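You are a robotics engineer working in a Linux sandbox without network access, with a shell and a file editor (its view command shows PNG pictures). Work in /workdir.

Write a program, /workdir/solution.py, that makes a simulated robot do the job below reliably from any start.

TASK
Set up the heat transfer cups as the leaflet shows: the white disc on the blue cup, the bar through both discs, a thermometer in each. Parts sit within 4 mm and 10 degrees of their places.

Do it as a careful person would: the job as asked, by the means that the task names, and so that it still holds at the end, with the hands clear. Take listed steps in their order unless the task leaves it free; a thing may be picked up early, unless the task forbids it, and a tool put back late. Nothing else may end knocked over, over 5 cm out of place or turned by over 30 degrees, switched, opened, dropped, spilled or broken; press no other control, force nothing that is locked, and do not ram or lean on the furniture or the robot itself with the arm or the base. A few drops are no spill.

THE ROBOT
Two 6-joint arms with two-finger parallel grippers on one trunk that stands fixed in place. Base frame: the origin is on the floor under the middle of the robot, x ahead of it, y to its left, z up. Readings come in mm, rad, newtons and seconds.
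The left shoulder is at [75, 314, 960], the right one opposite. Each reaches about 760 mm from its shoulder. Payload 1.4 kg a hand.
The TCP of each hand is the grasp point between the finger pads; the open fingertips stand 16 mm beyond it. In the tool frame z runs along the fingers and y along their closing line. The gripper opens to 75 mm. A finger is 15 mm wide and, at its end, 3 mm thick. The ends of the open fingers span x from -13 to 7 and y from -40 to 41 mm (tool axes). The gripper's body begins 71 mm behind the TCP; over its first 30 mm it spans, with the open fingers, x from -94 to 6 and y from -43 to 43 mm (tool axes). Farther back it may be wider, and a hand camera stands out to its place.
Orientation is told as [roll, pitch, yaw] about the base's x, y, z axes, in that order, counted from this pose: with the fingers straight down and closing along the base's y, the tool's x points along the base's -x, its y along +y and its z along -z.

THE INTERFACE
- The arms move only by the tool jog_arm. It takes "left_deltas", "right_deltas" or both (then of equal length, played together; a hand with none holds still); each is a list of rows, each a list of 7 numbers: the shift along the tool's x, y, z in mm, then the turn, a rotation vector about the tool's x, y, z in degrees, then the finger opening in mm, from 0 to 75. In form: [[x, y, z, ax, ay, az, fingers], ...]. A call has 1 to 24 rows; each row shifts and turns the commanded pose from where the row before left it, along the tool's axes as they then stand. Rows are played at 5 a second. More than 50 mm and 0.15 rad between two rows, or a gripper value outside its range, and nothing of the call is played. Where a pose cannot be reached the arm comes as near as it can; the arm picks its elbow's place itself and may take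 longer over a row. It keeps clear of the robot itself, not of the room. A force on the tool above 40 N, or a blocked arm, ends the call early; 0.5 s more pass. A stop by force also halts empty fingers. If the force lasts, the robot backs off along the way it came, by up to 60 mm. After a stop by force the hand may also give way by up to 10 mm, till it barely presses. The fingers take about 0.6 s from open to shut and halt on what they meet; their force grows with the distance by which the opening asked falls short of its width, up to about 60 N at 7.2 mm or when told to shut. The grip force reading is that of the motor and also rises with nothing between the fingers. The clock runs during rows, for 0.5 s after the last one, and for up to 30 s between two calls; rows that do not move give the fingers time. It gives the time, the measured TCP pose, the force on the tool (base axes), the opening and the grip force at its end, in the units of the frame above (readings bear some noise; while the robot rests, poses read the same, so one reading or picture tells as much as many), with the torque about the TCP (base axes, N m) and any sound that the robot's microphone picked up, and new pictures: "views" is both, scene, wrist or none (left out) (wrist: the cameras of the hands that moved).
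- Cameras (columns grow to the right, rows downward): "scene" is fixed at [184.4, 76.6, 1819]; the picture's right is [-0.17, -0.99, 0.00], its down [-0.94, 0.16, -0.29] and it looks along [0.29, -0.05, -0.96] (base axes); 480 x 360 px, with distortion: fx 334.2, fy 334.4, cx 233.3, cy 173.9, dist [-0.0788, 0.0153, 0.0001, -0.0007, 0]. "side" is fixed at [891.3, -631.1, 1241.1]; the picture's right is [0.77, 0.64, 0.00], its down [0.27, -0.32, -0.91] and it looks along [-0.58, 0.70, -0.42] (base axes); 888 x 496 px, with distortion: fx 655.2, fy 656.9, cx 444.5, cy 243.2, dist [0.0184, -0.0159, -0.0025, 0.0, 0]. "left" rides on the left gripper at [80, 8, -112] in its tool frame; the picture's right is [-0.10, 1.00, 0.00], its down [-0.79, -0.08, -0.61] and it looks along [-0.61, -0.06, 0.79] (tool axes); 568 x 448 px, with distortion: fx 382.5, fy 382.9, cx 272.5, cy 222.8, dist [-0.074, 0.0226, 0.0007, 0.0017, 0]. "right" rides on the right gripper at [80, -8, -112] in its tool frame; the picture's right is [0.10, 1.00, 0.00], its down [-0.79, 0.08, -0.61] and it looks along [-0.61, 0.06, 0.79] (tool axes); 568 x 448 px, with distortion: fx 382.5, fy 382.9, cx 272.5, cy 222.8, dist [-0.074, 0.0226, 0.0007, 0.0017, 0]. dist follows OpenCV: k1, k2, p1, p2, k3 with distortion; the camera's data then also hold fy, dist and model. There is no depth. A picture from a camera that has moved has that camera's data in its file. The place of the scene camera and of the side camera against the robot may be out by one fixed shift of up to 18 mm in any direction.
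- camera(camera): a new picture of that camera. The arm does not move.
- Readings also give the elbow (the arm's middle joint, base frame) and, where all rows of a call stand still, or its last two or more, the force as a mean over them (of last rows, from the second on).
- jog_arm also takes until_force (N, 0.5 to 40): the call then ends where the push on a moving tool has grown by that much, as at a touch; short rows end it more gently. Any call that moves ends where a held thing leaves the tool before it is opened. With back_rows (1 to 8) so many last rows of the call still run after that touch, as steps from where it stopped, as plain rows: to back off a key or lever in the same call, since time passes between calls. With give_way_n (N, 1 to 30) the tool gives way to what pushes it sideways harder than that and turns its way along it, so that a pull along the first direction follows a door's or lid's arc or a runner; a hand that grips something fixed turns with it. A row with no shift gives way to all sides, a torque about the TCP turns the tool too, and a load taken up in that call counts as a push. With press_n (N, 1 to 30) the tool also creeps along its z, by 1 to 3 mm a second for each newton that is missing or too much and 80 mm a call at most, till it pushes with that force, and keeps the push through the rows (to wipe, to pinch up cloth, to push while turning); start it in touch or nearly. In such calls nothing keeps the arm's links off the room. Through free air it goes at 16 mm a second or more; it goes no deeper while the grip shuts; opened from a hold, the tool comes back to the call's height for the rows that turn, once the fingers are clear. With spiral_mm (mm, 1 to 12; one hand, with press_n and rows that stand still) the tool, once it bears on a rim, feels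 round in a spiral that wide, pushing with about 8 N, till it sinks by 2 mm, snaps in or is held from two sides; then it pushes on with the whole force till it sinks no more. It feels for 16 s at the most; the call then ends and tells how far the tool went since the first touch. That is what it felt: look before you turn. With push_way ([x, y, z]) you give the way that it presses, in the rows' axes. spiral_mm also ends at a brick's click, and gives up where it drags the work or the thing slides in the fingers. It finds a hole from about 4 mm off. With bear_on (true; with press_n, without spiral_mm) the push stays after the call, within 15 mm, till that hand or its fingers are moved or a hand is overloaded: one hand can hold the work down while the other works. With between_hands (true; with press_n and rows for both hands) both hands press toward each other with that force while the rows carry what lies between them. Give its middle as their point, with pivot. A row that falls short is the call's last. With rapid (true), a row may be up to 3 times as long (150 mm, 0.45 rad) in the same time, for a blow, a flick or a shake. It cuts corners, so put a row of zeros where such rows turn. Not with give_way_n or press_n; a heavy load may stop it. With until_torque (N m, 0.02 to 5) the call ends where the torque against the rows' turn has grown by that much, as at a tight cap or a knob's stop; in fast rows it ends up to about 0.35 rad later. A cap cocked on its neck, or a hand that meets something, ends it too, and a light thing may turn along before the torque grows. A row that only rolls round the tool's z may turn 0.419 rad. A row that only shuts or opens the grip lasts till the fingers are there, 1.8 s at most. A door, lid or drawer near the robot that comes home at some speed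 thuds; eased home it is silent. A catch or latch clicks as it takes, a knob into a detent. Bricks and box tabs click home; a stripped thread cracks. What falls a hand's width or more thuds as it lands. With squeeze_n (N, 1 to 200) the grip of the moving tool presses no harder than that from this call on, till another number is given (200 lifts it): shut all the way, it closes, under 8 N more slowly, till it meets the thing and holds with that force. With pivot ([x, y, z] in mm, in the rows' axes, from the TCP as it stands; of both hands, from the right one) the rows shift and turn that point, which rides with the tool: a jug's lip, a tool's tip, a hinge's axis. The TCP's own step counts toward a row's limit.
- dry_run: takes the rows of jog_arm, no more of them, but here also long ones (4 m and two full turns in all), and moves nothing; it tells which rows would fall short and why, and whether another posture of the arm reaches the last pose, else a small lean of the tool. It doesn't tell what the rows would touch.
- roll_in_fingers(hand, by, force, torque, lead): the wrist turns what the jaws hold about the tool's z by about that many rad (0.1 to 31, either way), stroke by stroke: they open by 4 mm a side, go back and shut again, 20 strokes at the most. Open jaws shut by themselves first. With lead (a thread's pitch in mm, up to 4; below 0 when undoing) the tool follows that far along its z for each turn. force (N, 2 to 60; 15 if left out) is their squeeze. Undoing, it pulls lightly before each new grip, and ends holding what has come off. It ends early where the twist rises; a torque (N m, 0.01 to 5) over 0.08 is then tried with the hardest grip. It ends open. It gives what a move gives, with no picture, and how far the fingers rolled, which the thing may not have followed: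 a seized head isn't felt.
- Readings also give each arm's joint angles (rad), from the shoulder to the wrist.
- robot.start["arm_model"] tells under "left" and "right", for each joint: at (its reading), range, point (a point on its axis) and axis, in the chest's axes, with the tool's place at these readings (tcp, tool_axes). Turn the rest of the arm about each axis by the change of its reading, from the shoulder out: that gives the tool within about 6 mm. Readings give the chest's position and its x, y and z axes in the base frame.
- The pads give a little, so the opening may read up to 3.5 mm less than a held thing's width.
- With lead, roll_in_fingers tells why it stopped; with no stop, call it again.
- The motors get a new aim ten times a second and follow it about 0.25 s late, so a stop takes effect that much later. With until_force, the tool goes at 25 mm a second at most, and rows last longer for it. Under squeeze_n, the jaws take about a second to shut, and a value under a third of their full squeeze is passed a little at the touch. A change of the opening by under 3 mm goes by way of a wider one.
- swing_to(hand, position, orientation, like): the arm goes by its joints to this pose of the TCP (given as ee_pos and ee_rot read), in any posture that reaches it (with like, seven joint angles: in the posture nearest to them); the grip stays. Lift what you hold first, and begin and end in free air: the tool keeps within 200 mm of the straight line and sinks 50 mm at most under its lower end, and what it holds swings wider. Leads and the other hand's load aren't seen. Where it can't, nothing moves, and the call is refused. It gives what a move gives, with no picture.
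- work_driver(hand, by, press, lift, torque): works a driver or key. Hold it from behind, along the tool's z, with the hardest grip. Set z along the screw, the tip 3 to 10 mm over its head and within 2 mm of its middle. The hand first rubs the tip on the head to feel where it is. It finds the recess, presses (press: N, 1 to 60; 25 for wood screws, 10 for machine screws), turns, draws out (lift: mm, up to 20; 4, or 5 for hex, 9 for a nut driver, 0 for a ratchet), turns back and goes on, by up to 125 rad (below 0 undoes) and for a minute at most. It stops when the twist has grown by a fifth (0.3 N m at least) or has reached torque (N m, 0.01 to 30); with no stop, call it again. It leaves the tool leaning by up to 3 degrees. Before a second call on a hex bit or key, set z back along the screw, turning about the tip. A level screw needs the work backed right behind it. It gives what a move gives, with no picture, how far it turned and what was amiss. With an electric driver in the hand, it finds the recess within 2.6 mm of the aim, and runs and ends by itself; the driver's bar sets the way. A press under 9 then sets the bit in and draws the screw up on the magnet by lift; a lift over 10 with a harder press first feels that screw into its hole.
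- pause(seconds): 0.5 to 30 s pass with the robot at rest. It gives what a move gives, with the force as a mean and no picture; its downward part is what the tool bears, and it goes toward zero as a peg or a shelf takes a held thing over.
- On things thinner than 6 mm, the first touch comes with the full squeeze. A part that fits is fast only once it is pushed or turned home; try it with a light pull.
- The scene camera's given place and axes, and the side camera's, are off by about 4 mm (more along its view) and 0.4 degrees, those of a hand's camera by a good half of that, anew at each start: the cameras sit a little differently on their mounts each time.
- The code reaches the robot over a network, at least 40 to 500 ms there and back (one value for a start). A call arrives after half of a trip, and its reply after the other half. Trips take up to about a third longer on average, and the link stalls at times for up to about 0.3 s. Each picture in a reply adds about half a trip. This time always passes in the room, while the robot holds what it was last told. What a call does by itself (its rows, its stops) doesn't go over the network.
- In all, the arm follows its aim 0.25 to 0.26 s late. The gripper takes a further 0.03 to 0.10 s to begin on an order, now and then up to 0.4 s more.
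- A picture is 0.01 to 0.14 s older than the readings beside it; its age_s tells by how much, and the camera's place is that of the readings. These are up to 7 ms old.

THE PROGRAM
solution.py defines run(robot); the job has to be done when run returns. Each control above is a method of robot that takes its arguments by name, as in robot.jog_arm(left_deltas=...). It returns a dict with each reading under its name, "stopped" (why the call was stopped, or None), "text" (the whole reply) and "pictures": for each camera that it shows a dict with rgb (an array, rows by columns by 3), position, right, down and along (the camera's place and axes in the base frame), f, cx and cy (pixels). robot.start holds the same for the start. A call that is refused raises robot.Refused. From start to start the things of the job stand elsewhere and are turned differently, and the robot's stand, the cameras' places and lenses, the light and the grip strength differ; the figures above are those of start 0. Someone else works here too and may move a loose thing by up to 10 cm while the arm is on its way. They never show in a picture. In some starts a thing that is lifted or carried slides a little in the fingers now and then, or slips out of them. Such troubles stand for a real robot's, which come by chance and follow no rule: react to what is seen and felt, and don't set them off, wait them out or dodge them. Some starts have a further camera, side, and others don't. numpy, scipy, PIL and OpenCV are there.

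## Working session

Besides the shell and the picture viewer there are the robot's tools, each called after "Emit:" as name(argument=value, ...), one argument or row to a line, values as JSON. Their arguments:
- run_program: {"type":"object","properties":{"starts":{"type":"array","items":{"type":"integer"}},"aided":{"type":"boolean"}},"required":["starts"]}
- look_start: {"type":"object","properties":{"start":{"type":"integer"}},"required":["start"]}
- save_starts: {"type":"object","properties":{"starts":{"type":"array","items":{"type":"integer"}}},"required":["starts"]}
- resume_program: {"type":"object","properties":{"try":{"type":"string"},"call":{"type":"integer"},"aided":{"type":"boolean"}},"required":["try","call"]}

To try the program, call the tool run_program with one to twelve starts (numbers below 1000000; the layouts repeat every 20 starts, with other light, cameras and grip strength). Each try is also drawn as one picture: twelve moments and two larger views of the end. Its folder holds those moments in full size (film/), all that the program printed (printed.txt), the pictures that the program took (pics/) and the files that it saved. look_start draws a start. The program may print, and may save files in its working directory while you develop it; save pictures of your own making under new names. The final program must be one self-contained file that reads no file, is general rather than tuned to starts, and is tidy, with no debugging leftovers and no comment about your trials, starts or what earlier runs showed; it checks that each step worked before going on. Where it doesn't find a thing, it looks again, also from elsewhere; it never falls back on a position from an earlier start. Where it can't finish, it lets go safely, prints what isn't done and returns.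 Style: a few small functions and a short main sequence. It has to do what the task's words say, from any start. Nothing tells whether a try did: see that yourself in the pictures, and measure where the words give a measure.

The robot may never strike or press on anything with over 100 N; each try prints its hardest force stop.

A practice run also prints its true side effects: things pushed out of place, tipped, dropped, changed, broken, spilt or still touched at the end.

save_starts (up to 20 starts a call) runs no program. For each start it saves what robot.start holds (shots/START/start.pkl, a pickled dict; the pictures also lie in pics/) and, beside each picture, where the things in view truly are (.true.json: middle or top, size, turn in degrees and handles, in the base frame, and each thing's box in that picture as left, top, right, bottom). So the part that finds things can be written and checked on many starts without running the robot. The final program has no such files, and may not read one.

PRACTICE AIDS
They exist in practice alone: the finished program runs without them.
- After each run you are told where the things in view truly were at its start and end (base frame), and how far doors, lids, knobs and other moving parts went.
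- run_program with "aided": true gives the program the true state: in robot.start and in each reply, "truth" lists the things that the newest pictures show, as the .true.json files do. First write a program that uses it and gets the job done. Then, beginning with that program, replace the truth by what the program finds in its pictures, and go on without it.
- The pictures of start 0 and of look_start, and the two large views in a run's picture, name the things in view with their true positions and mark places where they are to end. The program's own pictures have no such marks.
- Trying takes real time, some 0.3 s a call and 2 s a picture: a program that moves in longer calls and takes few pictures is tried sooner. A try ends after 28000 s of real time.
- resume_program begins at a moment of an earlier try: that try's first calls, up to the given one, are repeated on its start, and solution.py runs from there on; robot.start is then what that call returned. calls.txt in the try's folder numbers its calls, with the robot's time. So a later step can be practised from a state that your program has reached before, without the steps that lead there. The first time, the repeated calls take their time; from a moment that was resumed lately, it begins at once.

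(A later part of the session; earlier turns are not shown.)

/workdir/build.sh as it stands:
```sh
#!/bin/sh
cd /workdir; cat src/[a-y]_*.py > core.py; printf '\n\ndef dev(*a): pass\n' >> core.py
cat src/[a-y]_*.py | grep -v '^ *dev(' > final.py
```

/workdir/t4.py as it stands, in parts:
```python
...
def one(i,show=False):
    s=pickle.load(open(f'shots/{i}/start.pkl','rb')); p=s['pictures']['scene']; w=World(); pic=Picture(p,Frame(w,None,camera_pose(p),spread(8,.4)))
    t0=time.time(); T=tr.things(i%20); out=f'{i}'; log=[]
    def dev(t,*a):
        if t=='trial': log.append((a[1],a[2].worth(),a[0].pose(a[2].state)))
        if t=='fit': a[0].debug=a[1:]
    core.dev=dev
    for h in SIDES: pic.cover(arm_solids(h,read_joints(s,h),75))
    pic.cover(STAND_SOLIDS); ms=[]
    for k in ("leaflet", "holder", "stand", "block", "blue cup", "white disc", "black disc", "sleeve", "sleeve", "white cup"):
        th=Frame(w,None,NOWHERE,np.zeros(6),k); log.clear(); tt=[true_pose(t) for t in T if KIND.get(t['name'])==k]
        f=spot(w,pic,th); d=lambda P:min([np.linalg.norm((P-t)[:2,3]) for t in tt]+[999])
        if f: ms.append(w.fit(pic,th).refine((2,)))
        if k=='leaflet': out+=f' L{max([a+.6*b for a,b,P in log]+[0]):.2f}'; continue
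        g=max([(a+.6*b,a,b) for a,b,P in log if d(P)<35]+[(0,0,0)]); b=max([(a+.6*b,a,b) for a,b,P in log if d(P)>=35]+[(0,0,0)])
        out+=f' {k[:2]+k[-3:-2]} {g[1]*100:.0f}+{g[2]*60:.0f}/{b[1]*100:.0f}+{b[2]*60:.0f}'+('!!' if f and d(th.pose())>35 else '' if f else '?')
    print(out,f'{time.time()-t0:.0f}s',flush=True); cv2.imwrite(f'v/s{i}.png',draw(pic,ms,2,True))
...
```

View /workdir/start0/pics/000_side.png

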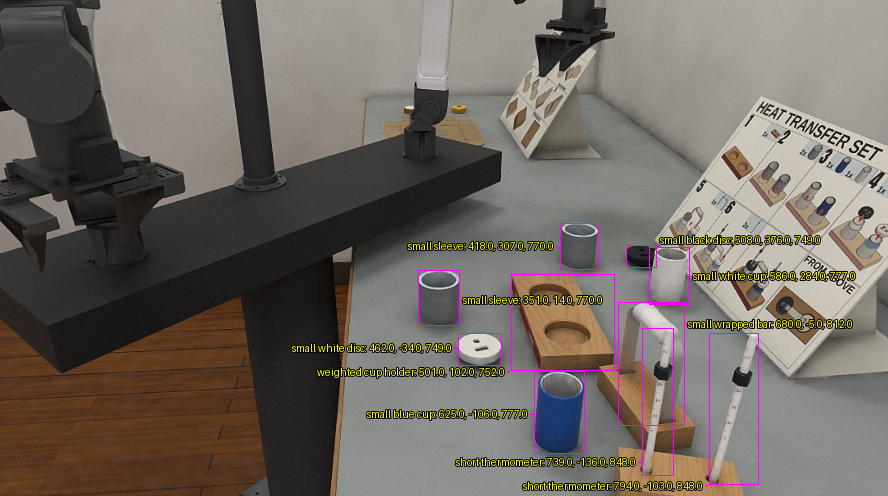

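```bash
cd /workdir && export OMP_NUM_THREADS=1 OPENBLAS_NUM_THREADS=1 && ./build.sh && sed -i 's/if f: ms.append(w.fit(pic,th).refine((2,)))/if f: ms.append(Match(w,pic,[th]).refine((2,)))/' t4.py && (python t4.py 0 1 2 3 4 5 6 7 8 9 > /tmp/a.txt & python t4.py 10 11 12 13 14 15 16 17 18 19 > /tmp/b.txt; wait); cat /tmp/a.txt /tmp/b.txt; cat runs/010_start58/log.txt | grep -v '^pic' | head -120
```

```text
0 L1.19 hod 95+48/70+18 sta 81+30/54+5 blo 90+36/64+11 blc 76+21/56+3 whi 100+31/64+22 bli 100+22/54+8 sle 100+35/73+19 sle 99+34/73+18 whc 95+31/85+8 3s
1 L1.19 hod 94+46/70+20 sta 85+32/54+3 blo 83+33/68+11 blc 54+16/52+5 whi 100+34/60+8 bli 0+0/75+9? sle 100+31/65+10 sle 88+33/65+10 whc 0+0/83+6? 3s
2 L1.37 hod 90+43/70+17 sta 81+25/60+6 blo 83+32/71+11 blc 73+17/50+3 whi 100+23/88+9 bli 100+24/69+9 sle 98+23/85+22 sle 0+0/85+22? whc 99+29/87+3 3s
3 L1.17 hod 90+43/67+18 sta 79+33/60+7 blo 84+33/62+9 blc 0+0/53+4? whi 100+35/86+10 bli 100+19/75+12 sle 100+24/83+20 sle 97+24/83+20 whc 91+23/83+3 3s
4 L1.26 hod 83+33/69+18 sta 81+25/62+5 blo 90+32/69+12 blc 69+18/52+0 whi 100+28/85+12 bli 0+0/63+7? sle 98+33/73+8 sle 96+32/72+8 whc 0+0/89+6? 3s
5 L1.25 hod 98+47/76+22 sta 89+31/63+0 blo 94+37/61+14 blc 75+23/50+2 whi 100+40/84+12 bli 100+22/56+4 sle 100+34/86+22 sle 100+33/86+22 whc 98+33/89+3 3s
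6 L1.31 hod 96+49/75+22 sta 93+39/54+5 blo 93+39/64+13 blc 84+26/52+5 whi 100+25/70+25 bli 0+0/72+7? sle 98+36/77+22 sle 0+0/78+22? whc 88+34/85+4 3s
7 L1.25 hod 84+40/67+21 sta 85+28/56+0 blo 86+34/71+15 blc 74+18/52+0 whi 100+25/84+2 bli 100+32/62+9 sle 98+34/80+18 sle 99+34/81+18 whc 94+30/84+3 4s
8 L1.24 hod 69+22/68+10? sta 90+32/58+4 blo 96+35/86+17 blc 77+24/55+1 whi 100+29/72+22 bli 100+29/74+4 sle 98+33/83+19 sle 0+0/84+19? whc 100+31/83+3 3s
9 L1.31 hod 94+48/69+21 sta 84+30/53+30 blo 93+38/59+20 blc 75+24/52+4 whi 100+26/83+8 bli 100+26/62+8 sle 100+32/91+19 sle 99+31/91+19 whc 98+28/85+4 3s
10 L1.29 hod 98+44/73+16 sta 90+35/59+0 blo 94+35/66+12 blc 84+19/51+2 whi 100+41/74+11 bli 100+21/58+9 sle 99+35/85+18 sle 100+34/85+18 whc 99+32/85+2 3s
11 L1.32 hod 100+47/78+21 sta 86+29/57+6 blo 96+38/67+12 blc 74+22/56+4 whi 100+24/73+20 bli 100+22/56+8 sle 99+38/73+21 sle 86+28/73+21 whc 99+36/85+4 3s
12 L1.18 hod 92+44/74+19 sta 83+30/54+6 blo 86+35/74+7 blc 75+20/52+4 whi 100+35/93+12 bli 100+21/61+9 sle 100+37/73+19 sle 100+29/73+19 whc 96+31/85+10 3s
13 L1.16 hod 97+46/77+20 sta 83+30/54+14 blo 83+35/66+11 blc 78+19/50+3 whi 100+36/89+9 bli 100+25/66+10 sle 100+30/72+22 sle 99+25/72+22 whc 91+30/87+4 2s
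14 L1.19 hod 88+38/69+12 sta 83+25/63+0 blo 89+30/74+5 blc 66+12/51+1 whi 0+0/88+10? bli 100+24/69+10 sle 91+30/88+8 sle 91+27/88+8 whc 91+28/87+4 3s
15 L1.26 hod 88+45/68+19 sta 84+34/53+10 blo 94+34/63+5 blc 70+20/55+4 whi 100+25/81+1 bli 100+31/63+12 sle 99+30/79+21 sle 0+0/79+21? whc 94+32/82+1 3s
16 L1.25 hod 74+33/62+18 sta 93+34/55+17 blo 94+36/75+13 blc 73+22/53+4 whi 95+32/87+10 bli 100+20/71+8 sle 100+34/64+17 sle 91+31/66+17 whc 0+0/87+7? 3s
17 L1.16 hod 94+49/73+22 sta 78+28/56+9 blo 87+37/63+14 blc 59+10/52+0? whi 100+30/91+17 bli 100+29/70+7 sle 100+35/79+19 sle 96+34/78+19 whc 97+32/89+9 3s
18 L1.25 hod 99+48/73+22 sta 94+36/61+28 blo 84+37/70+11 blc 77+23/52+1 whi 100+36/87+9 bli 78+20/61+11? sle 78+23/79+10? sle 78+23/79+10? whc 0+0/88+4? 3s
19 L1.24 hod 71+26/67+11? sta 82+34/51+11 blo 94+35/83+16 blc 73+21/57+3 whi 100+33/73+19 bli 100+23/68+8 sle 100+34/76+20 sle 97+36/76+20 whc 100+34/85+3 3s
=== STEP 3 after call 122 t 0 real 0
PLAN blue cup [ 367.9 -153.2  740. ] yaw -0 right z [ 27.6   0.  -96.1] cost 0.0 direct
  trouble the blue cup is not where it was
PLAN blue cup [ 444.4 -145.4  740.1] yaw -0 right z [ 27.6   0.  -96.1] cost 0.0 direct
  grip blue cup c146 opening 48.1 force 27.7 point [-1.7 -0.6 11.8] offsets [-0.3 -0.4 -0.5 -1.9  0.4  1.3]
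  hover c156 xyz [-0.2 -0.  57.9] rot [-0.1  0.1  0. ] sd [9.1 8.7 8.6] /10 point [-2.3 -0.2 11.1]
    lower 53.9 xyz [ 0.   1.1 54.3] rot [0.  0.1 0.2] F [0.1 0.2 2. ]
    lower 49.9 xyz [ 0.9  0.1 49.6] rot [-0.  -0.  -0.1] F [0.6 0.4 1.1]
    lower 45.9 xyz [ 1.3  0.9 48.8] rot [ 0.1 -0.2 -0.1] F [-0.1 -0.7  1.3]
    lower 37.9 xyz [-0.   0.4 37.7] rot [-0.1 -0.1 -0.1] F [ 0.5 -0.6  0.5]
    lower 29.9 xyz [ 0.1 -0.5 29.8] rot [ 0.   0.1 -0.3] F [ 0.6 -0.1  0.8]
    lower 21.9 xyz [-0.4  1.6 23.1] rot [ 0.2 -0.1 -0.1] F [ 0.2 -0.3  1.5]
    lower 13.9 xyz [ 0.7  0.1 14.8] rot [-0.1 -0.  -0.1] F [ 0.  -0.2  1. ]
    lower 5.9 xyz [1.  0.4 6.6] rot [ 0.  -0.3 -0.1] F [0.3 0.2 0.9]
    lower 1.9 xyz [0.3 0.2 1.8] rot [ 0.  -0.2 -0.1] F [-0.8 -0.6  1.4]
    lower -2.1 xyz [ 1.   0.8 -0.7] rot [-0.  -0.3 -0. ] F [ 0.4 -1.1  2. ]
    lower -6.1 xyz [ 1.1  0.7 -0.9] rot [-0.  -0.3 -0. ] F [-1.9 -1.3  3.2]
    lower -10.1 xyz [ 1.5  1.  -1.2] rot [-0.  -0.4 -0. ] F [-0.6 -0.6  6.1]
PLACED blue cup xyz [ 0.9  1.4 -1.3] rot [-0.5  0.3  0.1] at [367.5 -10.2 756. ]
=== STEP 4 after call 172 t 488 real 83
  slot black disc 252 1.00/0.64
PLAN black disc [545.4 445.8 740. ] yaw -107 left z [ 13.8  23.9 -96.1] cost 0.0 direct
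  slot black disc 0 0.99/0.61
  grip black disc c184 opening 56.3 force 25.9 point [-1.4 -2.5  8.8] offsets [-0.   0.9 -1.9  1.  -0.3 -1. ]
  hover c194 xyz [-0.  -0.2 11.8] rot [ 0.  -0.1  0.2] sd [5.7 7.8 7.2] /10 point [-3.7 -0.1  9.8]
    lower 7.8 xyz [-0.3 -0.2  7. ] rot [ 0.2  0.  -0. ] F [ 0.2 -0.2 -0.1]
    lower 3.8 xyz [0.6 1.  5.9] rot [ 0.1 -0.  -0.1] F [0.5 0.1 3.2]
    lower -0.2 xyz [1.1 0.3 5.4] rot [0.4 0.4 0.2] F [0.9 0.3 6.4]
  hover c211 xyz [-0.4  0.6 12. ] rot [-0.2  0.1 -0.2] sd [11.6 13.3 12.2] /10 point [-3.7 -0.   9.8]
    lower 8.0 xyz [-0.7  1.   6.7] rot [-0.3 -0.   0.2] F [ 0.6 -0.4  2.3]
    lower 4.0 xyz [-2.   0.6  4.7] rot [-0.3  0.1 -0.1] F [ 0.  -0.2  5.5]
    lower 0.0 xyz [-0.9  1.9  4.4] rot [-0.2  0.1  0.1] F [-1.1 -0.5  6.9]
    lower -4.0 xyz [-1.1  0.4  3.5] rot [ 0.1  0.  -0.1] F [-0.3  1.1  8. ]
PLACED black disc xyz [ 1.7 -3.2  0.4] rot [-0.2  0.7  0.5] at [400.3  88.5 824.5]
=== STEP 5 after call 219 t 612 real 169
  slot white disc 0 1.00/0.59
PLAN white disc [530.3  34.9 739.7] yaw 179 right z [-13.7 -51.2 -84.8] cost 0.7 direct
  slot white disc 0 0.99/0.65
  slot white disc 0 0.98/0.65
  grip white disc c238 opening 56.3 force 27.0 point [0.4 2.3 9.9] offsets [-0.1  0.2 -1.1 -1.3  0.   0.8]
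  hover c245 xyz [ 0.1  0.2 12.9] rot [ 0.1 -0.3  0.5] sd [1.2 3.3 2.1] /10 point [ 0.2 -0.3  9.5]
    lower 8.9 xyz [-1.4  0.5  7.7] rot [0.2 0.1 0.1] F [-1.6 -1.7 -0.5]
    lower 4.9 xyz [0.4 0.  6.1] rot [ 0.  -0.1 -0.1] F [-0.1  0.1  1.5]
    lower 0.9 xyz [0.2 0.2 2.1] rot [ 0.1  0.  -0.1] F [0.5 0.1 0.9]
    lower -3.1 xyz [ 0.8 -0.8  1.7] rot [-0.2  0.2  0.1] F [-0.5  1.6  6.6]
    lower -7.1 xyz [ 0.4 -0.4  1.4] rot [-0.2  0.2  0.1] F [-0.7  0.6  8.5]
PLACED white disc xyz [ 0.8 -1.1  0.8] rot [-0.4  0.6  0.5] at [365.4 -10.2 825.5]
=== STEP 6 after call 254 t 719 real 238
PLAN bar [ 560.  -143.2  747.6] yaw 99 right z [ 25.9 -33.  -90.8] cost 0.8 direct
  grip bar c264 opening 23.8 force 27.3 point [-2.1  0.6  3. ] offsets [ 0.4  0.  -1.  -1.6 -0.4  1.3]
  hover c283 xyz [-0.1 -0.6 85.9] rot [-0.   0.1  0. ] sd [11.7 11.8 12.3] /10 point [-3.2 -0.3  0.9]
    lower 81.9 xyz [-0.4 -2.3 80.1] rot [-0.   0.3 -0. ] F [-0.7 -0.1  0.7]
    lower 77.9 xyz [-0.4 -1.3 79.1] rot [-0.   0.2 -0. ] F [0.2 1.1 3.8]
    lower 73.9 xyz [ 4.8 -1.6 78.3] rot [-0.9 -0.1 -0.4] F [0.2 1.7 6.5]
    lower 65.9 xyz [14.2 -3.  77. ] rot [-2.6 -0.5 -1. ] F [1.8 1.6 8.1]
  hover c301 xyz [ 5.1 -3.7 89.3] rot [-1.2  0.2 -0.2] sd [20.  21.1 21.2] /10 point [ -0.9  -0.2 -13.6]
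    lower 85.3 xyz [-18.5   8.7  56.1] rot [4.8 1.4 0.4] F [-0.5 -0.1 -0.4]
    lower 81.3 xyz [-11.1   5.8  65.1] rot [2.8 0.4 0.3] F [ 2.7  1.7 -0.4]
    lower 77.3 xyz [-10.6   5.7  63. ] rot [2.7 0.4 0.2] F [ 1.9  2.7 -0.1]
    lower 73.3 xyz [-10.2   5.5  59.3] rot [2.5 0.5 0.3] F [2.1 2.3 0.8]
    lower 65.3 xyz [-9.   5.5 52.9] rot [2.6 0.1 0.1] F [1.8 4.6 1.5]
    lower 57.3 xyz [-13.8   9.3  46.7] rot [ 3.1 -0.   0.7] F [1.7 3.1 0.5]
    lower 49.3 xyz [-14.7   8.5  37.5] rot [ 3.5 -0.1  0.6] F [0.9 4.4 0.7]
    lower 41.3 xyz [-14.5   9.5  31.8] rot [ 3.4 -0.4  0.7] F [0.4 1.9 0.4]
    lower 33.3 xyz [-12.4  11.   25.9] rot [ 3.2 -0.8  0.7] F [0.8 2.3 0.8]
    lower 25.3 xyz [-12.3  11.2  18.6] rot [ 3.1 -1.1  0.8] F [0.8 3.  1.2]
    lower 17.3 xyz [-15.4   5.6  -1.7] rot [3.4 0.6 0.6] F [-0.9  0.1  1. ]
    lower 9.3 xyz [-13.7   7.   -2.6] rot [3.2 0.1 0.6] F [1.7 3.3 0.6]
    lower 1.3 xyz [-15.    8.7  -8.2] rot [ 3.5 -0.3  0.8] F [1.5 3.7 0.4]
    lower -2.7 xyz [-14.    9.8  -9.6] rot [ 3.4 -0.6  0.9] F [1.1 3.5 1.8]
    lower -6.7 xyz [-13.8  10.1 -14.7] rot [ 3.3 -0.8  0.8] F [0.2 2.  0.8]
    lower -10.7 xyz [-12.9  11.4 -14.7] rot [ 3.2 -1.2  0.8] F [0.  1.4 0.7]
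    lower -14.7 xyz [-18.2   6.1 -32.7] rot [3.9 0.6 1. ] F [-2.  -0.5  2.5]
PLACED bar xyz [-19.    6.8 -32.3] rot [4.1 0.5 1. ] at [362.6  47.2 729.2]
=== STEP 7 after call 322 t 894 real 409
PLAN thermometer [ 517.9 -296.   748.4] yaw 68 right z [-32.1 -55.7 -76.6] cost 0.7 direct
  grip thermometer c340 opening 5.8 force 28.7 point [-6.5 -0.1  3.6] offsets [ 0.6 -0.2 -0.7 -1.9  0.2  1.2]
  hover c362 xyz [-2.7 -2.2 85.1] rot [ 0.2 -0.3  0.2] sd [24.6 22.8 26. ] /10 point [-6.4  0.   4. ]
    lower 81.1 xyz [ 0.6 -1.2 82.3] rot [ 0.1  0.2 -0.3] F [2.8 3.1 2. ]
    lower 77.1 xyz [ 0.8 -0.2 76.8] rot [ 0.   0.2 -0.1] F [2.6 3.  1.2]
    lower 73.1 xyz [-0.9 -1.2 71.7] rot [ 0.2 -0.1  0.1] F [3.  2.8 1.2]
    lower 65.1 xyz [ 1.2 -2.3 65.1] rot [ 0.3  0.3 -0.3] F [2.6 2.3 1.9]
    lower 57.1 xyz [ 2.6  1.4 64.9] rot [-0.7  0.6 -0.2] F [1.7 2.2 2.1]
  hover c373 xyz [ 0.2 -0.3 86. ] rot [0.6 0.1 0.1] sd [12.7  6.2  4.2] /10 point [-6.6  0.   4.1]
    lower 82.0 xyz [-3.1  0.7 82.7] rot [ 0.  -0.4  0.5] F [2.5 3.7 1.4]
    lower 78.0 xyz [-0.9 -1.  78. ] rot [ 0.1 -0.   0.1] F [2.7 3.3 1.7]
    lower 74.0 xyz [-0.4 -0.8 73.8] rot [0.1 0.1 0. ] F [3.1 2.3 1.1]
    lower 70.0 xyz [-2.  -0.6 71.1] rot [ 0.  -0.2  0.3] F [2.4 3.  1.4]
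    lower 62.0 xyz [-1.7 -1.8 63.4] rot [ 0.3 -0.2  0.1] F [2.9 2.8 1. ]
    lower 54.0 xyz [-0.3  1.1 61.5] rot [-0.5  0.  -0.2] F [2.  2.  2.8]
  hover c386 xyz [ 0.7  0.1 86.2] rot [ 0.1 -0.2 -0.1] sd [ 8.6 12.6  9.8] /10 point [-6.6  0.   4.1]
    lower 82.2 xyz [-1.5  0.3 81.9] rot [-0.  -0.3  0.3] F [2.7 2.5 1.6]
    lower 78.2 xyz [ 1.  -2.8 75.5] rot [ 0.4  0.  -0.2] F [3.4 2.5 1.6]
    lower 74.2 xyz [ 0.4 -0.8 74.2] rot [ 0.1 -0.2  0.1] F [2.6 2.1 1.1]
    lower 70.2 xyz [-1.4 -1.1 68. ] rot [ 0.5 -0.2  0.1] F [2.2 2.6 1.6]
    lower 62.2 xyz [-1.4  0.1 61.8] rot [ 0.  -0.2  0.2] F [2.3 2.8 2.1]
    lower 54.2 xyz [ 0.4  0.  61.7] rot [-0.4  0.1 -0.1] F [1.  1.  1.4]
  hover c401 xyz [-0.2  0.5 85.9] rot [ 0.1  0.1 -0.1] sd [17.5 16.  18.6] /10 point [-6.5  0.   4. ]
    lower 81.9 xyz [-2.   1.9 80.5] rot [-0.  -0.3  0.2] F [2.9 3.8 1.5]
    lower 77.9 xyz [-1.9  0.7 76.8] rot [ 0.2 -0.2  0. ] F [2.8 2.4 1.5]
    lower 73.9 xyz [ 0.2 -0.8 72. ] rot [ 0.3  0.1 -0.2] F [3.1 3.2 2. ]
    lower 65.9 xyz [-0.9  0.2 63.7] rot [ 0.1 -0.2  0.1] F [3.1 2.8 1.6]
    lower 57.9 xyz [-1.3  2.2 61.9] rot [-0.3 -0.  -0. ] F [2.5 3.4 2.8]
    lower 49.9 xyz [ 0.7  7.2 62. ] rot [-1.3  0.5  0.3] F [1.6 2.2 3. ]
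  hover c415 xyz [-1.  -1.  85.5] rot [ 0.1  0.  -0. ] sd [15.5 10.1  8.9] /10 point [-6.4  0.   3.9]
    lower 81.5 xyz [-0.8 -1.1 81.4] rot [ 0.1 -0.2 -0.1] F [2.3 3.6 0.2]
    lower 77.5 xyz [-0.9 -0.8 76.3] rot [ 0.2 -0.   0. ] F [2.3 3.3 1.4]
    lower 73.5 xyz [-0.7 -1.3 71.6] rot [ 0.2 -0.2  0.1] F [2.8 3.1 0.9]
    lower 65.5 xyz [-1.6 -1.3 64.3] rot [ 0.2 -0.   0.2] F [2.4 2.7 0.8]
    lower 57.5 xyz [ 1.  -1.2 61.4] rot [-0.2  0.3 -0.2] F [1.8 2.4 2.7]
    lower 49.5 xyz [ 4.4  8.3 58. ] rot [-1.8  0.6  0.1] F [-0.2 -0.5  2.5]
  hover c436 xyz [-1.7 -2.2 85.4] rot [ 0.2 -0.1 -0.2] sd [34.1 38.9 35.6] /10 point [-6.3 -0.   3.7]
    lower 81.4 xyz [-2.7  1.8 80.5] rot [-0.1 -0.2  0.1] F [2.5 3.1 1.5]
    lower 77.4 xyz [-2.7  0.7 77.2] rot [ 0.1 -0.2  0. ] F [3.2 3.5 2.4]
    lower 73.4 xyz [-2.6  0.8 72.9] rot [ 0.1 -0.2  0. ] F [2.9 3.5 1.5]
    lower 65.4 xyz [-1.9  0.6 65.3] rot [ 0.1 -0.2 -0. ] F [3.4 2.5 1.4]
    lower 57.4 xyz [-1.8  1.3 59.4] rot [-0.1 -0.1  0. ] F [2.2 3.6 1.8]
    lower 49.4 xyz [ 1.5  5.3 57.7] rot [-1.   0.4  0. ] F [2.1 2.8 1.4]
  hover c456 xyz [ 0.7 -0.  86. ] rot [ 0.1 -0.2 -0. ] sd [19.2 17.8 19. ] /10 point [-6.4 -0.   3.8]
    lower 82.0 xyz [ 1.4  2.2 86.4] rot [-0.3  0.2  0.1] F [2.2 2.8 0.8]
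```

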